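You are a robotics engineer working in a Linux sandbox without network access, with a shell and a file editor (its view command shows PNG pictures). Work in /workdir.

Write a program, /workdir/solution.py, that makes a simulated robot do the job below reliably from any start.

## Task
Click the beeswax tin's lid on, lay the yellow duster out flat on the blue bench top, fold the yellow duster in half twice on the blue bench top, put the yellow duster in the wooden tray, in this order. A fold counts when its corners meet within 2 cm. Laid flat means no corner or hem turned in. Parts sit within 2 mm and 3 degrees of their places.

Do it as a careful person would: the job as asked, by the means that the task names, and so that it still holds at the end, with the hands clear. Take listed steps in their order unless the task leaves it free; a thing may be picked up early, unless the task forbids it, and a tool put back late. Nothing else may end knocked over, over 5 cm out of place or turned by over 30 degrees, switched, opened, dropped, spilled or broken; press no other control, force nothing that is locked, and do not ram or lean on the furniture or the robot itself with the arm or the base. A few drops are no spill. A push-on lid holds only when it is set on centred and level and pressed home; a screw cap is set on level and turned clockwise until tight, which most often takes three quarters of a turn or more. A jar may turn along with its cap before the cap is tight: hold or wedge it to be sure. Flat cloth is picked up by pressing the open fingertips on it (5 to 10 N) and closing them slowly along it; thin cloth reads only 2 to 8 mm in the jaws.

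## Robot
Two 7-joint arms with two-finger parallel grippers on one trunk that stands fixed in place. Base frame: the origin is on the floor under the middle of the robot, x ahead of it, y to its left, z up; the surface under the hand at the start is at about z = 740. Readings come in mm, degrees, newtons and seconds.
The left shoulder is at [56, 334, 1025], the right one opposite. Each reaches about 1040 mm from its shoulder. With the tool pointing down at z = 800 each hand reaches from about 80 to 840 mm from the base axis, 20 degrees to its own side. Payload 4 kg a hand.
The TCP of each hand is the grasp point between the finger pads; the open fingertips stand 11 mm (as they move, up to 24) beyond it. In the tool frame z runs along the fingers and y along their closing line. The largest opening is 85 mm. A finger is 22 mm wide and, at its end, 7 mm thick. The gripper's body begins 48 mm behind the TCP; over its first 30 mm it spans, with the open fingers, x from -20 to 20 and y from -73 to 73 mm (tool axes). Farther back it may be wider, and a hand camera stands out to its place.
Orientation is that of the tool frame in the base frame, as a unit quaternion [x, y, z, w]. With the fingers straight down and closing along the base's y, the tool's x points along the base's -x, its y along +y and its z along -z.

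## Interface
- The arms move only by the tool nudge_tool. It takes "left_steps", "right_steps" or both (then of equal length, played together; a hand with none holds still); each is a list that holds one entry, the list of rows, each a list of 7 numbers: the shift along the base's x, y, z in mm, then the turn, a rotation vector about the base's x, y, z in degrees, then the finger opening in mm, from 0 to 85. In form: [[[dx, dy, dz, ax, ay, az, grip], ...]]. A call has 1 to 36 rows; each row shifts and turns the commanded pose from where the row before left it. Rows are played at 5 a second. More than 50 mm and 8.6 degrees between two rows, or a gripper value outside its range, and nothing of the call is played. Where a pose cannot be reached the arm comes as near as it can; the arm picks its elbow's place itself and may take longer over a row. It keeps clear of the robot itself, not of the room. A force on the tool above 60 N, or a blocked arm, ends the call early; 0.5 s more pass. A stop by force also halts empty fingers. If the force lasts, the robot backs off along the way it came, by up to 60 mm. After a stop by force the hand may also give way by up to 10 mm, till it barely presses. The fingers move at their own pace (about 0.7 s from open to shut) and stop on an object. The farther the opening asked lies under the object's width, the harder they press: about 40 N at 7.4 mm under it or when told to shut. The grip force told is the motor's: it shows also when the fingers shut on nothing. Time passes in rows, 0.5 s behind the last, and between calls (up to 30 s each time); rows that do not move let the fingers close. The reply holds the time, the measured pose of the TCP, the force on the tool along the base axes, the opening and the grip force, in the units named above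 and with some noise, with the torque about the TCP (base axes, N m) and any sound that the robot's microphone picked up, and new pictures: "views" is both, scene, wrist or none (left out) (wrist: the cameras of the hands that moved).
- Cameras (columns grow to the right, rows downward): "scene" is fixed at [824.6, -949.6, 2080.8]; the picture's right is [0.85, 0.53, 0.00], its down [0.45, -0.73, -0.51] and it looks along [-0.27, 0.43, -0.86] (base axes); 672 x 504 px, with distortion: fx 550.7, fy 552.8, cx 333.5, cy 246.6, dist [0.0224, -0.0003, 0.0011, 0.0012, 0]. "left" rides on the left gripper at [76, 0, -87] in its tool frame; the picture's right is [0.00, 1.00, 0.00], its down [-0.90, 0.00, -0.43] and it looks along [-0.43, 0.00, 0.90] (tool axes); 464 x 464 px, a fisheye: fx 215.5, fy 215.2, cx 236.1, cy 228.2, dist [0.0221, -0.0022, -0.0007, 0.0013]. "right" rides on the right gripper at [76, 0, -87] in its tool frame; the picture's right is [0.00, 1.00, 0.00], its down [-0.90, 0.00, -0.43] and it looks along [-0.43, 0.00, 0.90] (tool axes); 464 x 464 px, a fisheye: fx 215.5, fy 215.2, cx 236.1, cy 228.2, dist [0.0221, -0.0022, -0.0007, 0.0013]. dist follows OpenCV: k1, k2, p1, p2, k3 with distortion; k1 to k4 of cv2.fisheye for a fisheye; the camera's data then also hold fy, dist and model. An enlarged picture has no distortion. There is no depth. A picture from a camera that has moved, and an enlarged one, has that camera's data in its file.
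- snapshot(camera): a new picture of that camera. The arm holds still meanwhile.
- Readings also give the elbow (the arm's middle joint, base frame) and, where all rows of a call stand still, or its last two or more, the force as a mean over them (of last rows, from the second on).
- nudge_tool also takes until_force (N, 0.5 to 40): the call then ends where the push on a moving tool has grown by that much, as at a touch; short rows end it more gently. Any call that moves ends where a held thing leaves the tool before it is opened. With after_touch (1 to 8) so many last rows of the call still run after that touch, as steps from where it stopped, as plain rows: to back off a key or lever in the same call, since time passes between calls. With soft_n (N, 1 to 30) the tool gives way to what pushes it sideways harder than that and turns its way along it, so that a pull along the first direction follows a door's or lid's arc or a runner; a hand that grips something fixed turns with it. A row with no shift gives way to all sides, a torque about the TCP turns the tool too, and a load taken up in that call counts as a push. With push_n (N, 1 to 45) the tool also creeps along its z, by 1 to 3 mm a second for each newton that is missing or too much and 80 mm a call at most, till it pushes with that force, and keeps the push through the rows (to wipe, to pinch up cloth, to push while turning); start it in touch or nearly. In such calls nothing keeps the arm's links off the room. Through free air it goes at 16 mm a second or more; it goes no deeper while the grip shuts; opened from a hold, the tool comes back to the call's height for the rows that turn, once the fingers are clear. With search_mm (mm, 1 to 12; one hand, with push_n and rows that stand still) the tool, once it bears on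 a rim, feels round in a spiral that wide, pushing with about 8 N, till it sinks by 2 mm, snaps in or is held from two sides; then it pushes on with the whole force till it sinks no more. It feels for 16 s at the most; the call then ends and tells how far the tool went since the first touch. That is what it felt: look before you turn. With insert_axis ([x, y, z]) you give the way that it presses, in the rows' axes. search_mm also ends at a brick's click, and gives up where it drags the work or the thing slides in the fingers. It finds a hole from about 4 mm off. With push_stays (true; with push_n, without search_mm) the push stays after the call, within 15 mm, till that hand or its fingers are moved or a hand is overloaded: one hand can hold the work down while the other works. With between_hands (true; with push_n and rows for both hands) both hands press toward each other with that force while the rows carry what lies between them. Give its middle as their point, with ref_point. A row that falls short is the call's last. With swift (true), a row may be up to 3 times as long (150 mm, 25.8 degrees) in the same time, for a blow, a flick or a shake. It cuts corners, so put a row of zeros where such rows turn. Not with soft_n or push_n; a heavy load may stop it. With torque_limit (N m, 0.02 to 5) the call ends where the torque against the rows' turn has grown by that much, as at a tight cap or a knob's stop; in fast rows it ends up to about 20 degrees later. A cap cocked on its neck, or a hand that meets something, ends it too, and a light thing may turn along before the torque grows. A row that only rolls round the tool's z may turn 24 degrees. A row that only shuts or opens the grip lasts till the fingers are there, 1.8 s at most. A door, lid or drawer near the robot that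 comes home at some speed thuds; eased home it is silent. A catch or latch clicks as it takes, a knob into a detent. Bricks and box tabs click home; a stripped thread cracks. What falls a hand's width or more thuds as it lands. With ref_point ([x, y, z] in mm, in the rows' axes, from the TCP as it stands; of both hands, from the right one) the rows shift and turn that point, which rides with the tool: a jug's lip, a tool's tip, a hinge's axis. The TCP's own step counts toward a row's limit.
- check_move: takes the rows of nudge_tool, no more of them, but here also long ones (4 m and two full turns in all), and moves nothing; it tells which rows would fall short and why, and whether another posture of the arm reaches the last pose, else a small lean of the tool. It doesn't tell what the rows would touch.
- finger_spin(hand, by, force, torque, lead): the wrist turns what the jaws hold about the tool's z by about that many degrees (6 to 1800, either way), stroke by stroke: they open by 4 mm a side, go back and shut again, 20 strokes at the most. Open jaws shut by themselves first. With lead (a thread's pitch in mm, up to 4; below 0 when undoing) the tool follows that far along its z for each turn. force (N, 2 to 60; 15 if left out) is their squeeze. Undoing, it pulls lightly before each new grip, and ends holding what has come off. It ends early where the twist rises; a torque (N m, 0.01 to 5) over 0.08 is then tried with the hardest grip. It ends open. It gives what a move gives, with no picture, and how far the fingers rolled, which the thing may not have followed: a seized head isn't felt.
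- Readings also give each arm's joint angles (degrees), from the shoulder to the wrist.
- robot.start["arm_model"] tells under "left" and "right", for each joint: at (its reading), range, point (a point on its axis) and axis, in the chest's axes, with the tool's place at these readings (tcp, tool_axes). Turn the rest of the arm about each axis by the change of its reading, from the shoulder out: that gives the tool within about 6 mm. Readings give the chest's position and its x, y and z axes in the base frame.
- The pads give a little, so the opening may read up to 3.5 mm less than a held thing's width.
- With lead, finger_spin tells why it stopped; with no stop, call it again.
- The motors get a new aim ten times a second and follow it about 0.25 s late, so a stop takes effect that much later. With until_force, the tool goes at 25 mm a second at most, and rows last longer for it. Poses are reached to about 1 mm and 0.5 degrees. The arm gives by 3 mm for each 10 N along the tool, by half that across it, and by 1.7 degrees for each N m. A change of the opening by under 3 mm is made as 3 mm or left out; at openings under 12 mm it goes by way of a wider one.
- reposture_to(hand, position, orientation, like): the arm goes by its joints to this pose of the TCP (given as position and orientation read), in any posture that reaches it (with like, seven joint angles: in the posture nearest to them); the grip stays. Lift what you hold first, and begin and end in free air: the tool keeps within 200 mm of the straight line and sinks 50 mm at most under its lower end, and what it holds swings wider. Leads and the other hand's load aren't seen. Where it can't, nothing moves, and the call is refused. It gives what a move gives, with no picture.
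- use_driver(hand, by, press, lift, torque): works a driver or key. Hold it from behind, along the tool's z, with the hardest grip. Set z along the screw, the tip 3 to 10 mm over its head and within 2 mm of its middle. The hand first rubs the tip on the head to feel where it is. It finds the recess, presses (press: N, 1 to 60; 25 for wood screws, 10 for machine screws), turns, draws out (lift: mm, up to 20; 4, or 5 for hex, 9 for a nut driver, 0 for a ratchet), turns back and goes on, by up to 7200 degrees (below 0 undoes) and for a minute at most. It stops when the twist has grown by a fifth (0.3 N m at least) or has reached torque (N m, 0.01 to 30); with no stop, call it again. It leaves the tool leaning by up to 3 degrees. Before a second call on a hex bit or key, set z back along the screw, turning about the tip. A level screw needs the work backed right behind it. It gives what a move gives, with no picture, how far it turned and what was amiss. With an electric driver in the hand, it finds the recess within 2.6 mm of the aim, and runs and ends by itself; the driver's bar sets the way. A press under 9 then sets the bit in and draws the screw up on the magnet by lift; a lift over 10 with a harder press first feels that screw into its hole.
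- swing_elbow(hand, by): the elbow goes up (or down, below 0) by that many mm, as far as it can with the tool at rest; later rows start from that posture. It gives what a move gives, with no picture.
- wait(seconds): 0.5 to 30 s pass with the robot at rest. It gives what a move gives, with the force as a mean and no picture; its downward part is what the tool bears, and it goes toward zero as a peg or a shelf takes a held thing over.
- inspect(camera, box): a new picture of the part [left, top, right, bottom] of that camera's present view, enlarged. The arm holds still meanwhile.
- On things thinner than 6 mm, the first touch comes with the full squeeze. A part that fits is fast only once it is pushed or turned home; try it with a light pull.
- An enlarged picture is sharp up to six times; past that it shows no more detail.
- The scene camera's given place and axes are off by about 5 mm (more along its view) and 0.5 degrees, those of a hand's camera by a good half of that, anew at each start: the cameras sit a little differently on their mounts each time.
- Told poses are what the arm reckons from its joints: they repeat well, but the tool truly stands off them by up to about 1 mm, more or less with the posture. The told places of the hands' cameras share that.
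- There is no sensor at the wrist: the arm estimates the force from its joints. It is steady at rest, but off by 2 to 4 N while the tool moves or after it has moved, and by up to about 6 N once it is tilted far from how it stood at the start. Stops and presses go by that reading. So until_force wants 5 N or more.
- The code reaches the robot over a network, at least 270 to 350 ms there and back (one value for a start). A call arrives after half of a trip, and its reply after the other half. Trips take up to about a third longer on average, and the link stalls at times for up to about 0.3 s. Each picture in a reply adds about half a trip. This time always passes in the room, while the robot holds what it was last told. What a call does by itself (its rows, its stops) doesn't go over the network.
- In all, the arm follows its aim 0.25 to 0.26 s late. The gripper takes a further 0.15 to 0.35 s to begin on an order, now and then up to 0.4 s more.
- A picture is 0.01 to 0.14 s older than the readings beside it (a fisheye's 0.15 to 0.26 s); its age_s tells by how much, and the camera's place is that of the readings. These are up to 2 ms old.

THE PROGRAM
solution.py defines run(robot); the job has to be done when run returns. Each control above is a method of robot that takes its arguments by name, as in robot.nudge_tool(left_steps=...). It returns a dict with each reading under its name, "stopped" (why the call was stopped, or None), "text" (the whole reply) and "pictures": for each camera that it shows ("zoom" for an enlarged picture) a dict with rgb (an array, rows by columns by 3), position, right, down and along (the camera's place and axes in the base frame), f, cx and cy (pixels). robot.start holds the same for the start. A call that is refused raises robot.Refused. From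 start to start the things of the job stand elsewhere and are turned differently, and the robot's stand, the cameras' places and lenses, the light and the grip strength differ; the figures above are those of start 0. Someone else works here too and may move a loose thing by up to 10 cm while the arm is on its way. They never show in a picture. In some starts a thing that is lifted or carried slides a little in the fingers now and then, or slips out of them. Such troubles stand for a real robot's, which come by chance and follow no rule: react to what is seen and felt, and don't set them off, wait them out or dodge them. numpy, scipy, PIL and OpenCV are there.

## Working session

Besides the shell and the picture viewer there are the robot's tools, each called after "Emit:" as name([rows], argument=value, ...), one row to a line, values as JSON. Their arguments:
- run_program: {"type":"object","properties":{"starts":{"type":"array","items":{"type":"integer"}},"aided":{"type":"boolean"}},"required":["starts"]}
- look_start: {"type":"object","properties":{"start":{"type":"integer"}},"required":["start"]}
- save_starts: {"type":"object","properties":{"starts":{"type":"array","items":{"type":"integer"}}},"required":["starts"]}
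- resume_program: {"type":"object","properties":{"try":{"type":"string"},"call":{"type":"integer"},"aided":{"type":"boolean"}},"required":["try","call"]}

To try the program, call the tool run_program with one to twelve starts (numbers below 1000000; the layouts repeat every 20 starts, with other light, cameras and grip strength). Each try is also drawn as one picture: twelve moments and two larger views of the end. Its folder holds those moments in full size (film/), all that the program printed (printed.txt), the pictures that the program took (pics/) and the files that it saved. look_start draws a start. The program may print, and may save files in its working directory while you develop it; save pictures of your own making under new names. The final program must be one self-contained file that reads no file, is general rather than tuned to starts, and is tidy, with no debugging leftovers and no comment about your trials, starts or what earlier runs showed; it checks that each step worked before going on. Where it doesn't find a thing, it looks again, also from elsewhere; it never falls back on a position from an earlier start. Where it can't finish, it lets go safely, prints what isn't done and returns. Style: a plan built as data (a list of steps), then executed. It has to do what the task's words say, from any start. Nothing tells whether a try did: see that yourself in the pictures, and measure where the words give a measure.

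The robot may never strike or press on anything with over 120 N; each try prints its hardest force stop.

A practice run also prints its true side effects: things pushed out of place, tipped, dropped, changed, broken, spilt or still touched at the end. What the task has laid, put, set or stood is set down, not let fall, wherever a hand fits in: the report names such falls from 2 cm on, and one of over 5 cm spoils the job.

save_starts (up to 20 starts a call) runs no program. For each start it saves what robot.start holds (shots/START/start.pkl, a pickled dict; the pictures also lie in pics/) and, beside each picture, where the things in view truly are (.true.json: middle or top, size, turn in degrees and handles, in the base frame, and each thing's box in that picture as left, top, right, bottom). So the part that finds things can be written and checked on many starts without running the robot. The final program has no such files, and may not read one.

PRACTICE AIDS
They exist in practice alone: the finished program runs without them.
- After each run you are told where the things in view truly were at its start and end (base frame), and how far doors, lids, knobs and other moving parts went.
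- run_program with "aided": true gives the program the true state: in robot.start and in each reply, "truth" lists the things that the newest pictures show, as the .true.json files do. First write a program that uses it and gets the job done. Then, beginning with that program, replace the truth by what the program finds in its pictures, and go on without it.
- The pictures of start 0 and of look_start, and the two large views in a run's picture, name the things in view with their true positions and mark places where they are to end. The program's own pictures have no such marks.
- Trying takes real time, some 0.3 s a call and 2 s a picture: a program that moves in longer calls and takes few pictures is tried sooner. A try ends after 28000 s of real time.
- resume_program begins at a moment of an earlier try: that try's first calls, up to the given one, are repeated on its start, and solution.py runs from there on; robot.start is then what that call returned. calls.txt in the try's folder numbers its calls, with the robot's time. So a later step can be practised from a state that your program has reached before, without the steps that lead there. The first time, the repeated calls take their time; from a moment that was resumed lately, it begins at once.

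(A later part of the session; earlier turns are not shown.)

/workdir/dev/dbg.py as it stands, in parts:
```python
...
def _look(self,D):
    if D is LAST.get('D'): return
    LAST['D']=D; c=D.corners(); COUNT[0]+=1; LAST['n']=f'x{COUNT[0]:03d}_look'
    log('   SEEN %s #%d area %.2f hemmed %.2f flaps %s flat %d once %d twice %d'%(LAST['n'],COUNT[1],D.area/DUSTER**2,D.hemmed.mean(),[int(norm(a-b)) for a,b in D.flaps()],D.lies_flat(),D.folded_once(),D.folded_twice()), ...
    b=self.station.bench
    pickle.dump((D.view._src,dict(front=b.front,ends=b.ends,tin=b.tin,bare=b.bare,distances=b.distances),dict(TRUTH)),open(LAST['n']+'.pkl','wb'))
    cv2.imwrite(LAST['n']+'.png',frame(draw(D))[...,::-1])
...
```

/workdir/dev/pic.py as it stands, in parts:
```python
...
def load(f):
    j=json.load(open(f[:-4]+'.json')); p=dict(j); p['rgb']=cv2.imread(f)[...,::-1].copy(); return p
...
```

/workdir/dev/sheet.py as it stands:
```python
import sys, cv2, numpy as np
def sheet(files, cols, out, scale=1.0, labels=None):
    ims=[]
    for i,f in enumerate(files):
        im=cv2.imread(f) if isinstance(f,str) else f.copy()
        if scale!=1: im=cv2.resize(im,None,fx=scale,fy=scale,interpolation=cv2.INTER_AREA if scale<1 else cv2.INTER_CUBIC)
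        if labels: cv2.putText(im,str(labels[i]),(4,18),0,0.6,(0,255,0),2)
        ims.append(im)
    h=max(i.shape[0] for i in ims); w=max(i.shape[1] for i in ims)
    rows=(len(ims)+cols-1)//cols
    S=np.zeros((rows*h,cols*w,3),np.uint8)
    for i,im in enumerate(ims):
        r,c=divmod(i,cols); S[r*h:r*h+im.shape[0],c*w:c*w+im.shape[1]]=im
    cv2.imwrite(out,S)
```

```bash
cd /workdir/dev; cat st.py; python3 st.py '042_start*' 2>&1 | cut -c1-260 | head -120
```

```text
import sys,re,glob,ast,numpy as np
def go(r):
    mode=None; tag=None
    for l in open(f'/workdir/runs/{r}/log.txt'):
        if 'SEEN' in l:
            tag='look'; once=' once 1' in l; twice='twice 1' in l; n=re.search(r'x(\d+)',l)[1]
            show=mode is not None or once
            mode='f2' if once else 'tw' if twice else None
            if twice: show=True
        elif 'VARIANT' in l: print('  ',l.strip())
        elif 'SPY' in l: tag=l.split()[1]; show=mode is not None
        elif 'IN TRAY' in l: tag='tray'; show=True
        elif 'CARRY' in l and mode: print('  ',l.strip()[:200])
        elif 'cloth [[' in l and show:
            c=np.array(ast.literal_eval(l.split('cloth ')[1].split(' top')[0]),float); d=l.split('DIST')[1].strip()
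            m=c.mean(0); print(r[4:],n,tag.ljust(6),m.round(),' '.join(str(list(map(int,x))).replace(' ','') for x in (c-m).round()),d.replace(' ',''))
for a in sys.argv[1:]:
    for d in sorted(glob.glob(f'/workdir/runs/{a}'),key=lambda d:int(d.split('start')[-1])): go(d.split('/')[-1])
start0 023 look   [ 458. -158.  744.] [0,-171,-2] [2,165,-3] [-2,169,-2] [0,-164,6] [336,5,333,11,340,329]
   VARIANT two
   CARRY over True turn -91 width 0 left bite [ 494.6 -158.3] az 91 yaw 1 lean [32.   0.5] -> [500.  -85.5 760.1] yaw -90; right bite [ 583.6 -156.9] az 91 yaw 1 lean [-2. -0.] -> [ 500.  -174.5  754.4] 
start0 023 pinch  [ 468. -160.  742.] [6,-142,0] [-8,133,-2] [-6,135,0] [6,-126,2] [275,3,261,16,277,259]
start0 023 way4   [300. -60. 781.] [-8,-15,-17] [10,9,2] [14,10,7] [-16,-3,8] [36,6,33,29,41,30]
start0 023 way9   [374. -51. 744.] [-18,-14,-2] [6,6,0] [10,8,-2] [4,0,5] [31,5,12,27,36,8]
start0 023 end    [372. -52. 744.] [-18,-14,-2] [5,6,0] [10,8,-2] [3,0,4] [31,5,12,26,35,9]
start0 024 look   [372. -52. 744.] [-18,-14,-2] [5,6,0] [10,8,-2] [3,0,4] [31,5,12,26,35,9]
start0 024 tray   [372. -52. 744.] [-18,-14,-2] [5,6,0] [10,8,-2] [3,0,4] [31,5,12,26,35,9]
   CARRY over True turn -85 width 0 right bite [ 468.2 -132.4] az 179 yaw 89 lean [0. 0.] -> [ 392.5 -506.9  759. ] yaw 4;
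start0 024 pinch  [371. -46. 744.] [-18,-12,-2] [5,6,0] [9,8,-2] [3,-2,4] [30,5,13,24,34,10]
start0 024 part   [ 432. -291.  777.] [-10,-4,-8] [4,-5,-3] [4,-6,-5] [2,14,16] [14,2,29,32,13,27]
start0 024 way4   [ 449. -312.  748.] [-9,9,-7] [1,-4,-4] [6,-8,-6] [3,4,17] [17,7,26,27,23,23]
start0 024 way6   [ 460. -386.  753.] [-10,9,3] [1,1,-3] [4,2,-4] [6,-12,4] [15,3,16,26,17,16]
start0 024 end    [ 460. -386.  753.] [-10,10,2] [1,1,-3] [4,2,-4] [6,-12,4] [15,3,16,27,17,16]
start0 024 tray   [ 460. -386.  753.] [-10,10,2] [1,1,-3] [4,2,-4] [6,-12,4] [15,3,16,27,17,16]
start1 019 look   [438.  29. 742.] [-1,169,4] [-1,167,-2] [4,-168,-2] [-1,-168,0] [5,335,5,337,337,335]
   VARIANT slant
   CARRY over True turn -90 width 0 left bite [503.9  28.5] az 90 yaw -0 lean [-30.    0.1] -> [510.  -60.  759.7] yaw -90;
start1 019 pinch  [441.  28. 742.] [-1,137,4] [-1,135,-2] [4,-137,-2] [-1,-136,0] [5,272,5,273,274,271]
start1 019 way4   [408.   0. 777.] [18,3,1] [0,0,-3] [-6,0,-1] [-12,-3,3] [19,5,8,30,23,13]
start1 019 way9   [372.  -6. 744.] [4,5,-3] [0,-1,-1] [-2,0,1] [-2,-3,2] [8,2,3,12,9,4]
start1 019 end    [371.  -6. 744.] [5,4,-3] [-1,-2,-1] [-1,0,1] [-2,-2,2] [9,2,2,11,9,3]
start1 020 look   [371.  -6. 744.] [5,4,-3] [-1,-2,-1] [-1,0,1] [-2,-2,2] [9,2,2,11,9,3]
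start1 020 tray   [371.  -6. 744.] [5,4,-3] [-1,-2,-1] [-1,0,1] [-2,-2,2] [9,2,2,11,9,3]
   CARRY over True turn -99 width 0 right bite [470.4 -70.9] az -175 yaw 95 lean [-0.  0.] -> [ 481.2 -350.9  759. ] yaw -4;
start1 020 pinch  [372.   1. 744.] [5,4,-3] [-1,-1,-1] [-1,0,1] [-3,-2,2] [8,2,3,11,8,4]
start1 020 part   [ 565. -167.  790.] [-5,-10,-8] [-1,2,-2] [5,3,4] [2,6,4] [14,9,4,21,20,8]
start1 020 way4   [ 567. -191.  747.] [-3,-7,-5] [-2,3,0] [3,1,4] [1,3,2] [11,7,3,13,13,4]
start1 020 way6   [ 563. -254.  749.] [-3,1,-3] [-1,0,0] [3,-3,1] [0,2,2] [4,5,6,6,8,3]
start1 020 end    [ 563. -254.  749.] [-3,2,-3] [-1,0,0] [3,-4,1] [0,2,2] [4,6,6,6,9,2]
start1 020 tray   [ 563. -254.  749.] [-3,2,-3] [-1,0,0] [3,-4,1] [0,2,2] [4,6,6,6,9,2]
start4 004 look   [374. -34. 744.] [10,-172,0] [-2,162,6] [-6,174,-4] [-2,-164,-4] [334,16,338,15,345,327]
   VARIANT two
   CARRY over True turn -91 width 0 left bite [403.8 -34.1] az 91 yaw 1 lean [30.   0.7] -> [500.   -8.5 759.7] yaw -90; right bite [506.8 -31.8] az 91 yaw 1 lean [0. 0.] -> [ 500.  -111.5  754. ] yaw -9
start4 004 pinch  [376. -37. 744.] [9,-133,0] [-2,116,7] [-4,141,-3] [-2,-124,-3] [249,27,265,15,274,240]
start4 004 way4   [321.  26. 788.] [-19,-2,-2] [12,0,11] [4,7,-4] [2,-6,-4] [34,18,13,21,25,19]
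start4 004 way9   [380.  32. 743.] [-8,-4,6] [17,2,-2] [-2,3,-2] [-7,-2,-2] [27,19,7,8,12,24]
start4 004 end    [382.  33. 743.] [-7,-3,5] [16,2,-2] [-3,3,-2] [-7,-1,-2] [25,19,6,7,10,23]
start4 005 look   [382.  33. 743.] [-7,-3,5] [16,2,-2] [-3,3,-2] [-7,-1,-2] [25,19,6,7,10,23]
   CARRY over False turn -86 width 113 left bite [389.5 -24.9] az -94 yaw -4 lean [20.  -1.2] -> [600.   36.5 744. ] yaw -90; right bite [507.6 -33.3] az -91 yaw -1 lean [-22.    0.3] -> [600.  -76.5 749
start4 006 look   [614.  -1. 742.] [56,40,2] [-53,-67,0] [-60,-13,0] [56,40,0] [153,54,128,2,128,153]
start10 012 look   [429. -32. 743.] [-2,-167,2] [0,-168,-2] [2,169,-2] [-1,167,3] [5,337,6,334,336,335]
   VARIANT slant
   CARRY over True turn 89 width 0 right bite [493.1 -31.3] az 91 yaw 1 lean [-30.   -0.3] -> [500.  -60.  759.7] yaw 90;
start10 012 pinch  [434. -30. 743.] [-6,-138,2] [-2,-144,-2] [6,142,-2] [2,140,3] [8,285,6,279,280,284]
start10 012 way4   [ 337. -106.  764.] [23,-16,11] [-2,0,-11] [0,-4,-10] [-20,20,10] [37,5,38,56,33,35]
start10 012 way9   [ 351. -110.  746.] [17,-20,-5] [-11,4,4] [-11,-6,-1] [4,22,1] [39,12,33,45,32,24]
start10 012 end    [ 351. -110.  746.] [17,-20,-5] [-11,4,4] [-11,-6,-1] [4,22,1] [39,12,33,45,32,24]
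start10 013 look   [ 351. -110.  746.] [17,-20,-5] [-11,4,4] [-11,-6,-1] [4,22,1] [39,12,33,45,32,24]
start13 006 look   [478. -18. 742.] [0,-166,0] [5,170,2] [-5,166,-2] [1,-172,-2] [336,11,338,6,332,342]
   VARIANT slant
   CARRY over True turn 90 width 0 right bite [564.3 -18.4] az 90 yaw 0 lean [30.   0.1] -> [610.  -60.  759.7] yaw 90;
start13 006 pinch  [473. -14. 742.] [-7,-126,0] [12,132,2] [1,126,-2] [-7,-132,-2] [258,13,259,7,252,265]
start13 006 way4   [ 501. -132.  780.] [19,-5,9] [-17,-1,4] [-14,-6,1] [13,11,-13] [37,7,35,28,34,37]
start13 006 way9   [ 483. -148.  742.] [12,-5,-2] [1,-5,4] [3,-10,-2] [-15,19,-2] [13,8,34,36,10,29]
start13 006 end    [ 483. -148.  742.] [12,-6,-2] [1,-4,4] [2,-10,-2] [-15,20,-2] [13,8,34,37,11,29]
start13 007 look   [ 483. -148.  742.] [12,-6,-2] [1,-4,4] [2,-10,-2] [-15,20,-2] [13,8,34,37,11,29]
   CARRY over False turn 85 width 113 left bite [619.2 -85.3] az 95 yaw 5 lean [4.  0.3] -> [690.   36.5 744. ] yaw 90; right bite [497.3 -96.2] az 102 yaw 12 lean [33.3  6.9] -> [690.  -76.5 749.7] yaw 
start13 008 look   [660.  -0. 742.] [-76,32,-1] [101,-94,2] [37,20,-1] [-61,42,-1] [218,131,101,18,114,212]
start13 014 look   [480. -19. 742.] [-1,-170,1] [0,-165,-1] [2,169,-1] [-1,167,0] [5,334,4,337,339,332]
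   VARIANT two
   CARRY over True turn -89 width 0 left bite [513.5 -20.1] az 89 yaw -1 lean [30.  -0.3] -> [610.  -13.  759.7] yaw -90; right bite [607.5 -21. ] az 89 yaw -1 lean [ 0. -0.] -> [ 610. -107.  754.] yaw -
start13 014 pinch  [482. -20. 743.] [-2,-134,-1] [-2,-129,-2] [4,136,-2] [-1,128,4] [5,265,11,262,270,257]
start13 014 way4   [512.  28. 786.] [-16,3,2] [0,-6,-4] [4,3,-2] [12,0,5] [19,10,11,27,19,15]
start13 014 way9   [482.  25. 742.] [-2,2,2] [-6,-5,0] [0,2,0] [9,2,-2] [8,9,9,11,3,17]
start13 014 end    [482.  25. 742.] [-2,2,2] [-6,-5,0] [0,1,0] [10,2,-2] [8,9,10,12,3,18]
start13 015 look   [482.  25. 742.] [-2,2,2] [-6,-5,0] [0,1,0] [10,2,-2] [8,9,10,12,3,18]
start13 015 tray   [482.  25. 742.] [-2,2,2] [-6,-5,0] [0,1,0] [10,2,-2] [8,9,10,12,3,18]
   CARRY over True turn -90 width 0 right bite [570.3 -60.8] az -178 yaw 92 lean [-0.  0.] -> [ 577.8 -484.   759. ] yaw 2;
start13 015 pinch  [477.  22. 742.] [-3,2,2] [-6,-6,0] [0,2,0] [9,2,-2] [8,9,9,12,4,17]
start13 015 part   [ 643. -284.  780.] [6,20,14] [-4,-2,-4] [1,-6,-6] [-4,-10,-6] [30,7,6,37,33,8]
start13 015 way4   [ 659. -320.  746.] [14,4,16] [-6,2,-4] [-2,-2,-6] [-6,-4,-6] [28,5,5,30,27,6]
start13 015 way6   [ 664. -382.  747.] [13,-12,-1] [-6,4,2] [-2,4,0] [-5,2,-1] [25,4,4,23,22,4]
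start13 015 end    [ 664. -382.  747.] [14,-12,-1] [-6,4,2] [-2,4,0] [-5,2,-1] [26,4,4,24,23,4]
start13 015 tray   [ 664. -382.  747.] [14,-12,-1] [-6,4,2] [-2,4,0] [-5,2,-1] [26,4,4,24,23,4]
start14 012 look   [428. -60. 742.] [-2,-169,3] [0,-168,-1] [1,169,-1] [0,168,0] [5,337,2,337,338,336]
   VARIANT one
   CARRY over True turn 90 width 0 right bite [504.9 -60.5] az 90 yaw 0 lean [0. 0.] -> [560. -60. 754.] yaw 90;
start14 012 pinch  [431. -57. 742.] [-5,-136,2] [-4,-135,-1] [6,137,-1] [4,135,0] [3,272,3,271,273,270]
start14 012 way4   [ 456. -129.  778.] [20,-3,2] [-6,0,-1] [-8,2,-3] [-8,0,1] [26,3,4,28,29,3]
start14 012 way9   [ 430. -141.  743.] [7,-8,-2] [-1,4,-1] [-3,3,1] [-3,1,3] [14,3,3,14,15,5]
start14 012 end    [ 430. -141.  744.] [7,-8,-2] [-1,4,0] [-3,3,0] [-2,1,2] [15,2,3,14,15,4]
start14 013 look   [ 430. -141.  744.] [7,-8,-2] [-1,4,0] [-3,3,0] [-2,1,2] [15,2,3,14,15,4]
   CARRY over False turn 90 width 117 left bite [568.6 -83.5] az 90 yaw 0 lean [0. 0.] -> [660.   -1.5 744. ] yaw 90; right bite [454.2 -84.2] az 85 yaw -5 lean [31.9 -2.9] -> [ 660.  -118.5  749.7] yaw 
start14 014 look   [682. -83. 742.] [-131,135,0] [25,-37,0] [51,-42,0] [55,-56,2] [232,26,15,267,254,36]
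start14 022 look   [429. -61. 744.] [-1,-171,-1] [1,-165,-3] [-2,171,-3] [1,164,7] [7,336,13,335,342,329]
   VARIANT slant
   CARRY over True turn 89 width 0 right bite [497.5 -61.5] az 91 yaw 1 lean [-30.   -0.4] -> [560.  -60.  759.7] yaw 90;
start14 022 pinch  [436. -64. 744.] [-4,-140,-1] [-2,-136,-3] [0,142,-3] [6,134,7] [5,277,14,273,281,269]
start14 022 way4   [ 447. -132.  779.] [13,-10,4] [10,7,-3] [-6,-2,-4] [-17,5,2] [19,18,14,34,22,28]
start14 022 way9   [ 430. -130.  746.] [6,-8,-5] [-2,4,-3] [-4,-2,-1] [0,4,8] [14,7,11,19,12,11]
start14 022 end    [ 430. -130.  746.] [5,-7,-5] [-2,5,-3] [-3,-1,-1] [1,4,9] [14,6,12,18,11,12]
start14 023 look   [ 430. -130.  746.] [5,-7,-5] [-2,5,-3] [-3,-1,-1] [1,4,9] [14,6,12,18,11,12]
start14 023 tray   [ 430. -130.  746.] [5,-7,-5] [-2,5,-3] [-3,-1,-1] [1,4,9] [14,6,12,18,11,12]
   CARRY over True turn -90 width 0 right bite [528.7 -53.5] az -180 yaw 90 lean [-0.  0.] -> [ 519. -447.  759.] yaw 0;
start14 023 pinch  [ 429. -126.  746.] [5,-8,-5] [-2,4,-3] [-4,-1,-1] [2,5,9] [14,6,13,19,12,13]
start14 023 part   [ 442. -230.  783.] [-6,-8,-8] [6,-6,-2] [-4,3,2] [4,12,8] [13,14,14,27,15,21]
start14 023 way4   [ 434. -274.  756.] [-16,-10,-4] [4,-2,-6] [-2,2,0] [14,10,10] [23,10,22,39,18,23]
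start14 023 way6   [ 434. -346.  752.] [-16,-4,-6] [4,2,-2] [-2,0,-2] [14,0,10] [20,6,21,34,14,17]
start14 023 end    [ 433. -345.  752.] [-16,-3,-6] [3,2,-3] [-3,0,-2] [15,1,10] [20,6,22,35,14,18]
start14 023 tray   [ 433. -345.  752.] [-16,-3,-6] [3,2,-3] [-3,0,-2] [15,1,10] [20,6,22,35,14,18]
start18 024 look   [ 414. -169.  742.] [2,161,-1] [6,-174,-1] [-13,-159,0] [5,173,1] [335,24,332,13,320,347]
   VARIANT slant
   CARRY over True turn -89 width 0 right bite [ 478.7 -170. ] az 89 yaw -1 lean [-30.    0.6] -> [ 470.  -100.   759.7] yaw -90;
start18 024 pinch  [ 408. -164.  742.] [7,125,-1] [0,-138,-1] [-16,-119,-1] [9,133,2] [263,25,253,9,245,271]
start18 024 way4   [363. -34. 786.] [5,-16,-12] [-16,-8,-13] [-12,24,24] [22,0,1] [22,49,48,27,56,41]
start18 024 way9   [338. -36. 742.] [-6,-12,1] [-14,-16,1] [16,24,-1] [4,3,-1] [8,49,24,19,42,26]
start18 024 end    [338. -36. 742.] [-6,-12,1] [-13,-16,1] [15,24,-1] [5,3,-1] [8,49,23,19,42,26]
start18 025 look   [338. -36. 742.] [-6,-12,1] [-13,-16,1] [15,24,-1] [5,3,-1] [8,49,23,19,42,26]
start19 005 look   [ 571. -102.  742.] [0,-172,-2] [0,-162,0] [7,170,2] [-7,163,-2] [10,332,16,335,342,325]
   VARIANT slant
   CARRY over True turn -89 width 0 right bite [657.6 -99.8] az 89 yaw -1 lean [30.  -0.3] -> [600.  -60.  759.7] yaw -90;
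start19 005 pinch  [ 577. -105.  742.] [5,-146,-1] [5,-131,1] [6,130,2] [-16,147,-1] [15,261,28,294,276,279]
start19 005 way4   [486.   8. 771.] [-7,2,-15] [-6,10,13] [14,-8,16] [-1,-4,-14] [29,27,34,9,39,30]
start19 005 way9   [467.  22. 742.] [-14,8,-1] [14,14,-1] [15,-24,3] [-14,2,-1] [29,38,39,6,43,30]
start19 005 end    [467.  23. 742.] [-14,8,-1] [13,14,-1] [15,-24,3] [-14,2,-1] [28,38,39,6,43,30]
start19 006 look   [467.  23. 742.] [-14,8,-1] [13,14,-1] [15,-24,3] [-14,2,-1] [28,38,39,6,43,30]
```

```bash
cd /workdir/dev; which gcc g++ cc clang tcc; python3 -c "import mujoco" ; python3 -c "import numba"; pip list 2>/dev/null | head -40; nproc; cat ../runs/043_start17/log.txt | grep -n "cloth" | tail -3; python3 - <<'E'
import pickle,glob
f=sorted(glob.glob('/workdir/runs/043_start17/x0*_look.pkl'))[-1]
d=pickle.load(open(f,'rb'))
print(d[2]['yellow duster'])
E
```

```text
2
109:   cloth [[338, 115, 741], [333, -171, 741], [324, -164, 749], [334, 95, 743]] top 774.0 open 0.41 DIST [286, 14, 259, 20, 279, 266]
113:   cloth [[401, -15, 741], [399, -53, 741], [378, -72, 741], [399, -49, 744]] top 783.0 open 0.27 DIST [38, 28, 31, 34, 61, 5]
119:   cloth [[401, -16, 741], [399, -53, 741], [378, -72, 741], [400, -56, 747]] top 772.0 open 0.29 DIST [37, 28, 28, 40, 61, 7]
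{'name': 'yellow duster', 'centre': [461.0, -133.0, 746.0], 'corners': [[380.0, -223.0, 741.0], [540.0, -222.0, 745.0], [518.0, -33.0, 743.0], [401.0, -16.0, 741.0]], 'top_z': 772.0, 'own_corners': [[401.0, -16.0, 741.0], [399.0, -53.0, 741.0], [378.0, -72.0, 741.0], [400.0, -56.0, 747.0]], 'lies_open': 0.29}which: no gcc in (/usr/local/sbin:/usr/local/bin:/usr/sbin:/usr/bin:/sbin:/bin)
which: no g++ in (/usr/local/sbin:/usr/local/bin:/usr/sbin:/usr/bin:/sbin:/bin)
which: no cc in (/usr/local/sbin:/usr/local/bin:/usr/sbin:/usr/bin:/sbin:/bin)
which: no clang in (/usr/local/sbin:/usr/local/bin:/usr/sbin:/usr/bin:/sbin:/bin)
which: no tcc in (/usr/local/sbin:/usr/local/bin:/usr/sbin:/usr/bin:/sbin:/bin)
Traceback (most recent call last):
  File "<string>", line 1, in <module>
    import numba
ModuleNotFoundError: No module named 'numba'
```

```bash
cd /workdir/dev; python3 st.py '043_start*' 2>&1 | grep -v CARRY | cut -c1-200 | head -120
```

```text
   VARIANT 50
start0 007 look   [ 291. -153.  741.] [-1,169,1] [-2,-165,0] [5,-170,0] [-2,167,0] [334,9,337,2,339,332]
start0 007 pinch  [ 292. -159.  742.] [-4,143,2] [2,-138,0] [6,-149,0] [-4,145,0] [281,12,294,3,292,283]
start0 007 landed [294. -97. 743.] [-4,-14,2] [0,2,-2] [7,22,-2] [-3,-11,1] [17,21,35,3,38,14]
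start0 008 look   [294. -98. 742.] [-5,-15,2] [0,4,-2] [7,23,-2] [-3,-11,0] [20,20,35,5,40,15]
   VARIANT 50
start1 008 look   [386.  30. 744.] [-1,170,2] [-1,-164,4] [1,-168,-2] [1,162,-2] [335,7,329,10,338,326]
start1 008 pinch  [388.  27. 744.] [-6,136,2] [4,-127,4] [4,-136,-2] [-4,128,-2] [263,11,264,9,272,255]
start1 008 landed [428.  29. 741.] [-9,3,1] [18,-21,0] [-4,19,0] [-5,-2,0] [36,46,21,6,17,30]
start1 009 look   [428.  32. 741.] [-8,4,0] [18,-20,0] [-5,16,1] [-5,0,0] [36,44,17,6,12,30]
start1 009 pinch  [427.  37. 744.] [-11,1,5] [19,-22,-3] [0,23,-3] [-7,-2,0] [39,49,26,7,26,33]
start1 009 landed [ 426. -246.  751.] [-12,-9,10] [20,0,-10] [1,21,-10] [-9,-11,9] [39,28,39,4,38,36]
start1 010 look   [ 426. -245.  752.] [-12,-12,12] [20,0,-11] [0,21,-11] [-8,-10,9] [42,29,38,5,42,37]
   VARIANT 78
start1 016 look   [387. -36. 742.] [-3,-170,1] [-4,-166,-1] [6,170,0] [1,166,1] [4,337,7,335,340,332]
start1 016 pinch  [392. -34. 742.] [-6,-144,0] [-6,-140,-2] [8,149,0] [4,136,0] [4,289,14,280,293,276]
start1 016 landed [461.  59. 743.] [-12,-19,-2] [-2,-13,0] [8,26,0] [5,6,1] [12,40,20,30,49,20]
start1 017 look   [461.  58. 743.] [-12,-19,-2] [-2,-13,0] [8,26,0] [5,6,1] [12,40,20,30,49,20]
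   VARIANT 50
start2 007 look   [ 438. -118.  743.] [-1,170,-2] [0,-169,-2] [0,-167,3] [0,167,0] [339,5,334,4,337,336]
start2 007 pinch  [ 445. -116.  743.] [1,138,-2] [-1,-138,-2] [-2,-136,3] [2,136,0] [276,5,272,4,275,273]
start2 007 landed [ 492. -101.  744.] [3,7,-2] [-5,-3,2] [-10,-12,-2] [11,9,2] [13,11,30,9,23,20]
start2 008 look   [ 492. -100.  744.] [3,7,-2] [-5,-4,2] [-10,-13,-2] [11,9,2] [14,11,31,9,24,21]
start2 008 pinch  [502. -84. 743.] [4,7,-2] [-5,-4,1] [-10,-12,-2] [12,8,3] [15,10,30,9,24,21]
start2 008 landed [ 460. -372.  750.] [1,0,1] [-2,-1,0] [-5,2,-4] [5,0,4] [3,6,13,5,8,8]
start2 009 look   [ 464. -391.  750.] [2,0,0] [-2,-1,0] [-4,5,-4] [5,-4,4] [4,8,15,6,9,8]
start2 010 look   [ 612. -121.  746.] [-26,37,0] [50,133,9] [-94,-66,-5] [70,-104,-4] [123,247,168,170,124,238]
   VARIANT 78
   VARIANT 78
start9 007 look   [ 384. -161.  742.] [0,-170,0] [-4,-165,0] [1,167,0] [2,167,0] [6,332,1,337,337,332]
start9 007 pinch  [ 384. -164.  742.] [4,-140,0] [0,-128,1] [-2,134,0] [-1,136,-1] [13,262,2,276,274,264]
start9 007 landed [ 364. -221.  742.] [-13,2,-1] [-4,-16,-1] [4,5,2] [13,10,-1] [20,23,11,27,18,31]
start9 008 look   [ 364. -220.  742.] [-13,1,-1] [-4,-17,-1] [4,5,2] [13,10,-1] [20,24,11,28,18,32]
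start9 008 pinch  [ 353. -226.  742.] [-14,3,-1] [-1,-15,-1] [2,1,2] [12,11,1] [22,17,14,27,16,29]
start9 008 landed [ 392. -496.  748.] [-13,6,-2] [1,-4,-2] [-1,-6,2] [13,4,2] [17,4,17,26,17,14]
start9 009 look   [ 392. -502.  748.] [-14,12,-2] [0,2,-2] [0,-21,2] [12,6,2] [17,23,30,27,36,13]
   VARIANT 50
start9 018 look   [ 380. -152.  744.] [0,-165,6] [0,-167,0] [2,169,-4] [-2,164,-2] [6,336,7,329,334,331]
start9 018 pinch  [ 386. -151.  744.] [0,-132,6] [0,-134,0] [2,136,-4] [-2,130,-2] [7,270,7,262,268,264]
start9 018 landed [ 353. -233.  741.] [3,-17,0] [10,-4,0] [-7,26,0] [-7,-5,0] [15,34,31,16,44,17]
start9 019 look   [ 352. -232.  741.] [3,-18,0] [10,-4,0] [-7,26,0] [-7,-4,0] [16,34,30,17,45,17]
   VARIANT 78
start12 007 look   [390. -42. 744.] [-3,169,-3] [6,160,8] [-1,-161,-1] [-1,-168,-3] [17,321,7,337,330,328]
start12 007 pinch  [393. -44. 744.] [-2,146,-3] [8,136,9] [-4,-134,-2] [-1,-148,-3] [19,270,14,294,280,284]
start12 007 landed [416. -78. 746.] [-6,-8,-1] [11,-18,11] [-5,4,-5] [1,24,-5] [23,32,21,33,13,46]
start12 008 look   [416. -78. 746.] [-6,-8,-1] [11,-18,11] [-5,4,-5] [1,24,-5] [23,32,21,33,13,46]
   VARIANT 50
start16 007 look   [338. -38. 746.] [-2,-170,-5] [-2,168,-5] [0,166,-2] [2,-163,11] [338,4,329,18,336,331]
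start16 007 pinch  [341. -40. 746.] [2,-139,-4] [-4,139,-4] [-2,131,-2] [4,-132,10] [278,9,263,17,270,272]
start16 007 landed [345. -48. 742.] [4,0,-1] [-4,12,-1] [-2,-2,4] [3,-12,-1] [14,15,12,12,8,25]
start16 008 look   [345. -48. 742.] [4,0,-2] [-4,12,-2] [-3,-1,4] [3,-12,-2] [14,14,14,12,9,25]
start16 008 pinch  [347. -46. 742.] [4,1,-2] [-4,13,-2] [-4,-2,4] [3,-11,-2] [14,16,13,12,10,25]
start16 008 landed [ 367. -331.  742.] [4,1,-1] [-4,13,-1] [-4,-5,4] [3,-10,-1] [14,19,10,11,11,24]
start16 009 look   [ 367. -388.  742.] [5,0,-2] [-3,12,-2] [-6,-4,4] [4,-8,-2] [14,18,12,9,13,22]
   VARIANT 50
start17 006 look   [331. -34. 743.] [3,169,-2] [0,-164,-2] [-1,-170,4] [-1,164,1] [333,9,334,7,339,328]
start17 006 pinch  [332. -31. 744.] [6,146,-2] [1,-140,-2] [-8,-133,6] [2,126,0] [286,14,259,20,279,266]
start17 006 landed [394. -47. 742.] [7,32,-1] [5,-6,-1] [-16,-25,-1] [5,-2,2] [38,28,31,34,61,5]
start17 007 look   [394. -49. 742.] [6,33,-2] [4,-4,-2] [-16,-23,-2] [6,-7,4] [37,28,28,40,61,7]
   VARIANT 78
   VARIANT 50
start19 012 look   [ 481. -118.  742.] [-1,170,-2] [-2,-165,-2] [-1,-167,0] [3,163,4] [335,2,330,9,337,328]
start19 012 pinch  [ 493. -115.  742.] [3,140,-2] [-8,-134,-2] [-7,-136,0] [12,129,4] [274,2,266,15,276,264]
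start19 012 landed [ 576. -102.  742.] [4,31,-1] [-21,-8,-1] [-36,-25,-1] [53,1,4] [46,23,93,58,69,75]
start19 013 look   [ 573. -105.  743.] [5,32,-2] [-17,-4,-2] [-32,-22,-2] [44,-5,5] [42,23,78,54,65,61]
```

```bash
cd /workdir/runs; for s in 0 4 13; do echo == $s; awk '/VARIANT two/{f=1} f{print; n++} n>22{exit}' 042_start$s/log.txt | sed -E 's/ real=[0-9]+//; s/T\[[^]]*\]//g; s/\[ *-?[0-9]+ +-?[0-9]+ +-?[0-9]+ +-?[0-9]+ +-?[0-9]+ +-?[0-9]+ +-?[0-9]+\]//g' | cut -c1-230; done; ls 042_start0 | grep x023
```

```text
== 0
   VARIANT two
   check: every row is in reach
   CARRY over True turn -91 width 0 left bite [ 494.6 -158.3] az 91 yaw 1 lean [32.   0.5] -> [500.  -85.5 760.1] yaw -90; right bite [ 583.6 -156.9] az 91 yaw 1 lean [-2. -0.] -> [ 500.  -174.5  754.4] yaw -90;
[press_on] t=919.5 #453 l:[482.2, -158.8, 797.2] F[0.1, 1.8, 1.6]  g78.4/0.0 r:[585.9, -157.1, 795.0] F[-0.5, -1.8, 0.5]  g78.0/0.0  
   MOVED? False
   MOVED? False
[press_on] t=923.0 #456 l:[481.8, -159.1, 760.8] F[0.6, 1.6, 1.5]  g78.4/0.0 r:[584.3, -157.5, 758.9] F[-0.2, -1.9, 0.6]  g78.0/0.2  
[press_on] t=924.8 #457 l:[484.5, -159.3, 758.9] F[-1.1, 1.3, 6.9]  g78.8/1.8 r:[585.0, -157.5, 755.9] F[-2.1, -3.0, 7.1]  g78.8/2.0  
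[pinch] t=931.7 #458 l:[483.7, -159.9, 767.9] F[1.6, 0.4, 10.3]  g6.9/18.5 r:[585.9, -158.2, 767.1] F[-1.0, -2.3, 7.8]  g5.6/5.4  
[pinch] t=933.2 #459 l:[483.7, -159.9, 767.9] F[1.5, 0.4, 10.2]  g6.9/17.5 r:[585.8, -158.0, 767.7] F[-0.9, -1.3, 1.0]  g5.6/4.7  
[pinch] t=934.8 #460 l:[483.7, -159.9, 767.9] F[1.6, 0.4, 10.1]  g6.9/17.2 r:[584.7, -157.1, 767.5] F[-0.8, -2.2, 3.6]  g3.2/40.0  
   SPY pinch
   cloth [[474, -302, 742], [460, -27, 741], [462, -25, 742], [474, -286, 745]] top 778.0 open 0.37 DIST [275, 3, 261, 16, 277, 259]
[follow] t=940.9 #462 l:[312.2, -72.0, 938.3] F[0.6, -1.5, 1.2]  g4.1/39.9 r:[313.6, -175.2, 941.3] F[0.3, -0.4, -0.6]  g3.2/40.5  
   SPY way4
   cloth [[293, -75, 764], [311, -51, 783], [314, -50, 788], [284, -63, 789]] top 949.0 open 0.09 DIST [36, 6, 33, 29, 41, 30]
[follow] t=945.8 #464 l:[508.2, -73.6, 778.7] F[-0.8, -2.4, 4.4]  g4.1/39.7 r:[508.6, -176.0, 776.9] F[-1.2, -1.5, 3.5]  g3.2/39.9  
   SPY way9
   cloth [[355, -65, 742], [379, -45, 744], [383, -43, 742], [377, -51, 749]] top 785.0 open 0.23 DIST [31, 5, 12, 27, 36, 8]
[tip_over] t=947.7 #466 l:[508.1, -73.9, 777.6] F[-0.5, -2.2, 3.1]  g23.9/0.0 r:[508.3, -175.4, 775.4] F[0.2, -0.9, 1.5]  g23.2/0.1  
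[tip_over] t=949.2 #467 l:[542.3, -73.5, 788.3] F[-1.0, -2.2, 4.3]  g23.9/0.1 r:[542.4, -175.5, 785.3] F[-0.1, -1.1, 0.4]  g23.2/0.1  
[tip_over] t=950.7 #468 l:[542.5, -43.6, 868.7] F[1.7, -1.5, 2.3]  g23.9/0.1 r:[542.0, -205.8, 865.8] F[0.1, -0.9, 0.4]  g23.2/0.1  
   SPY end
== 4
   VARIANT two
   check: every row is in reach
   CARRY over True turn -91 width 0 left bite [403.8 -34.1] az 91 yaw 1 lean [30.   0.7] -> [500.   -8.5 759.7] yaw -90; right bite [506.8 -31.8] az 91 yaw 1 lean [0. 0.] -> [ 500.  -111.5  754. ] yaw -90;
[press_on] t=219.9 #128 l:[392.8, -35.0, 796.8] F[-0.1, -0.2, -1.2]  g78.1/0.0 r:[506.4, -33.1, 794.3] F[1.7, 0.6, -0.2]  g78.7/0.1  
   MOVED? False
   MOVED? False
[press_on] t=223.2 #131 l:[391.5, -34.1, 760.8] F[-1.8, -1.4, 0.9]  g78.1/0.0 r:[505.3, -31.2, 758.7] F[0.1, 0.7, -2.2]  g78.7/0.0  
[press_on] t=225.9 #132 l:[394.5, -34.0, 757.9] F[-4.1, -0.5, 4.4]  g78.4/1.7 r:[507.4, -30.2, 754.8] F[-0.5, -0.4, 9.3]  g79.2/4.1  
[pinch] t=232.7 #133 l:[393.3, -34.1, 767.2] F[0.9, -0.6, 9.2]  g6.7/8.4 r:[507.3, -30.9, 766.1] F[-1.6, 1.2, 7.9]  g3.9/36.5  
[pinch] t=235.2 #134 l:[393.7, -33.9, 768.1] F[-2.5, -1.2, 2.1]  g7.6/0.1 r:[507.4, -30.9, 766.1] F[-1.6, 1.2, 7.8]  g3.9/37.0  
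[pinch] t=236.8 #135 l:[392.3, -33.9, 767.9] F[1.2, 0.2, 3.8]  g3.9/31.7 r:[507.4, -30.9, 766.1] F[-1.5, 1.2, 7.9]  g3.9/37.1  
   SPY pinch
   cloth [[385, -170, 744], [374, 79, 751], [372, 104, 741], [374, -161, 741]] top 776.0 open 0.4 DIST [249, 27, 265, 15, 274, 240]
[follow] t=241.6 #137 l:[308.5, 2.8, 943.0] F[-1.7, -1.0, -1.4]  g3.6/30.8 r:[308.6, -111.7, 938.4] F[0.1, 2.3, -0.3]  g3.6/36.7  
   SPY way4
   cloth [[302, 24, 786], [333, 26, 799], [325, 33, 784], [323, 20, 784]] top 951.0 open 0.08 DIST [34, 18, 13, 21, 25, 19]
[follow] t=246.5 #139 l:[509.4, 2.9, 778.4] F[-0.7, -2.1, -0.4]  g3.6/30.5 r:[508.4, -111.7, 775.4] F[-0.5, 0.2, 2.8]  g3.9/37.0  
   SPY way9
   cloth [[372, 28, 749], [397, 34, 741], [378, 35, 741], [373, 30, 741]] top 785.0 open 0.22 DIST [27, 19, 7, 8, 12, 24]
[tip_over] t=248.6 #141 l:[508.2, 2.9, 777.7] F[-0.9, 0.9, -0.3]  g23.5/0.0 r:[508.8, -111.4, 774.4] F[0.5, -0.3, -1.2]  g24.1/0.0  
[tip_over] t=250.1 #142 l:[541.5, 2.8, 787.5] F[-0.9, -1.4, 0.1]  g23.5/0.1 r:[542.1, -112.1, 784.7] F[0.3, -0.4, -2.1]  g24.1/0.0  
[tip_over] t=251.7 #143 l:[542.0, 33.4, 868.2] F[-0.9, -0.6, 0.1]  g23.5/0.0 r:[542.7, -141.3, 865.4] F[-0.7, 2.1, -1.3]  g24.1/0.0  
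   SPY end
== 13
   VARIANT two
   check: every row is in reach
   CARRY over True turn -89 width 0 left bite [513.5 -20.1] az 89 yaw -1 lean [30.  -0.3] -> [610.  -13.  759.7] yaw -90; right bite [607.5 -21. ] az 89 yaw -1 lean [ 0. -0.] -> [ 610. -107.  754.] yaw -90;
[press_on] t=593.3 #292 l:[502.2, -21.8, 797.6] F[-1.5, -0.5, 1.0]  g78.4/0.0 r:[608.0, -20.1, 794.4] F[-0.1, -0.9, -0.2]  g78.4/0.0  
   MOVED? False
   MOVED? False
[press_on] t=597.0 #295 l:[501.7, -19.7, 760.6] F[-0.8, 0.0, 0.8]  g78.4/0.1 r:[607.3, -21.4, 758.9] F[0.0, -0.9, 0.0]  g78.4/0.1  
[press_on] t=598.9 #296 l:[504.8, -20.7, 759.0] F[-2.6, -1.0, 5.5]  g78.8/1.8 r:[608.2, -20.8, 755.4] F[-1.7, -2.6, 8.2]  g79.2/3.2  
[pinch] t=604.3 #297 l:[503.8, -21.6, 768.2] F[-1.4, -0.6, 8.1]  g3.7/39.1 r:[609.7, -20.2, 766.2] F[0.2, -0.7, 8.0]  g3.7/39.0  
   SPY pinch
   cloth [[480, -154, 742], [480, -149, 741], [486, 116, 741], [481, 108, 747]] top 777.0 open 0.39 DIST [5, 265, 11, 262, 270, 257]
[follow] t=608.9 #299 l:[507.9, 0.2, 940.3] F[-2.6, -3.8, -0.1]  g3.7/38.4 r:[507.4, -107.2, 936.2] F[0.0, 0.8, -1.7]  g3.7/38.5  
   SPY way4
   cloth [[497, 31, 788], [513, 22, 782], [516, 31, 784], [524, 28, 791]] top 949.0 open 0.07 DIST [19, 10, 11, 27, 19, 15]
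[follow] t=613.7 #301 l:[618.3, -2.1, 778.1] F[-0.4, -3.3, 2.2]  g3.7/38.3 r:[617.9, -107.9, 775.7] F[0.3, -0.3, 0.3]  g3.7/39.2  
   SPY way9
   cloth [[480, 27, 744], [476, 20, 743], [482, 27, 742], [491, 27, 741]] top 786.0 open 0.22 DIST [8, 9, 9, 11, 3, 17]
[tip_over] t=615.9 #303 l:[618.2, -2.0, 777.4] F[-0.1, -3.1, -0.6]  g23.7/0.1 r:[617.8, -107.9, 775.9] F[0.3, -1.1, -0.1]  g23.7/0.0  
[tip_over] t=617.4 #304 l:[651.3, -2.4, 787.4] F[-0.6, -2.5, -0.6]  g23.7/0.0 r:[651.6, -108.0, 785.5] F[-0.2, -1.3, -0.7]  g23.7/0.0  
[tip_over] t=621.2 #305 l:[650.0, 28.9, 867.1] F[1.5, -3.5, 1.2]  g23.7/0.1 r:[649.2, -138.4, 866.3] F[0.2, -1.9, -1.0]  g23.7/0.0  
   SPY end
   cloth [[479, 27, 744], [475, 20, 743], [481, 26, 742], [491, 27, 741]] top 766.0 open 0.25 DIST [8, 9, 10, 12, 3, 18]
[view_from] t=625.4 #307 l:[500.0, -13.3, 1063.4] F[-0.1, -0.1, -2.4]  g85.1/0.1 r:[401.4, -479.7, 1052.0] F[-0.6, -1.2, -1.1]  g23.7/0.1  
x023_look.pkl
x023_look.png
x023_s09_pinch.jpg
x023_s10_way4.jpg
x023_s11_way9.jpg
x023_s12_end.jpg
```

```bash
cd /workdir/dev; cat ld.py sj.py; python3 - <<'E'
import cv2,glob,numpy as np
rows=[]
for r,n in (('042_start0','x023'),('042_start4','x004'),('042_start13','x014')):
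    fs=sorted(glob.glob(f'/workdir/runs/{r}/{n}_s*.jpg'))
    rows.append(np.hstack([cv2.resize(cv2.imread(f),(480,360)) for f in fs[:4]]))
cv2.imwrite('s.png',np.vstack(rows))
E
```

```text
import sys,glob,pickle,time; sys.path.insert(0,'/workdir')
from solution import *
np.set_printoptions(precision=0, suppress=True, linewidth=200)
def ld(f):
    (pics,a,k),b,T=pickle.load(open(f,'rb'))
    B=Bench.__new__(Bench); B.__dict__.update(b); B.view=TopView([pics[0]],Bench.LOW,Bench.HIGH,Bench.STEP)
    return Duster(TopView(pics,*a,**k),B),B,T
def files(*specs):
    f=[]
    for r in specs:
        r,*rg=r.split(':'); g=sorted(glob.glob(f'/workdir/runs/{r}/x*look.pkl'))
        f+=[g[int(i)-1] for i in rg[0].split(',')] if len(rg)==1 else g[int(rg[0])-1:int(rg[1])] if rg else g
    return f
def up(im): return np.ascontiguousarray(im.transpose(1,0,2)[::-1,::-1])
def grid(ims,cols,size,labels,out='/workdir/dev/s.png'):
    rows=(len(ims)+cols-1)//cols; o=np.zeros((rows*size[1],cols*size[0],3),np.uint8)
    for i,(im,l) in enumerate(zip(ims,labels)):
        k=min(size[0]/im.shape[1],size[1]/im.shape[0],1); im=cv2.resize(im,None,fx=k,fy=k,interpolation=cv2.INTER_AREA); cv2.putText(im,l,(2,14),0,0.5,(255,255,255),2)
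        y,x=i//cols*size[1],i%cols*size[0]; o[y:y+im.shape[0],x:x+im.shape[1]]=im[:size[1],:size[0]]
    cv2.imwrite(out,o[...,::-1])
def lab(f): return f.split('/')[-2].split('start')[-1]+':'+f.split('/')[-1][1:4]
import glob,sys
from sheet import sheet
f=[g for r in sys.argv[3:] for g in sorted(glob.glob(f'/workdir/runs/{r}'))]
sheet(f,int(sys.argv[1]),'/workdir/dev/s.png',float(sys.argv[2]),[a.split('/')[-2].split('start')[-1]+':'+a.split('/')[-1][1:-4] for a in f]); print(len(f))
```

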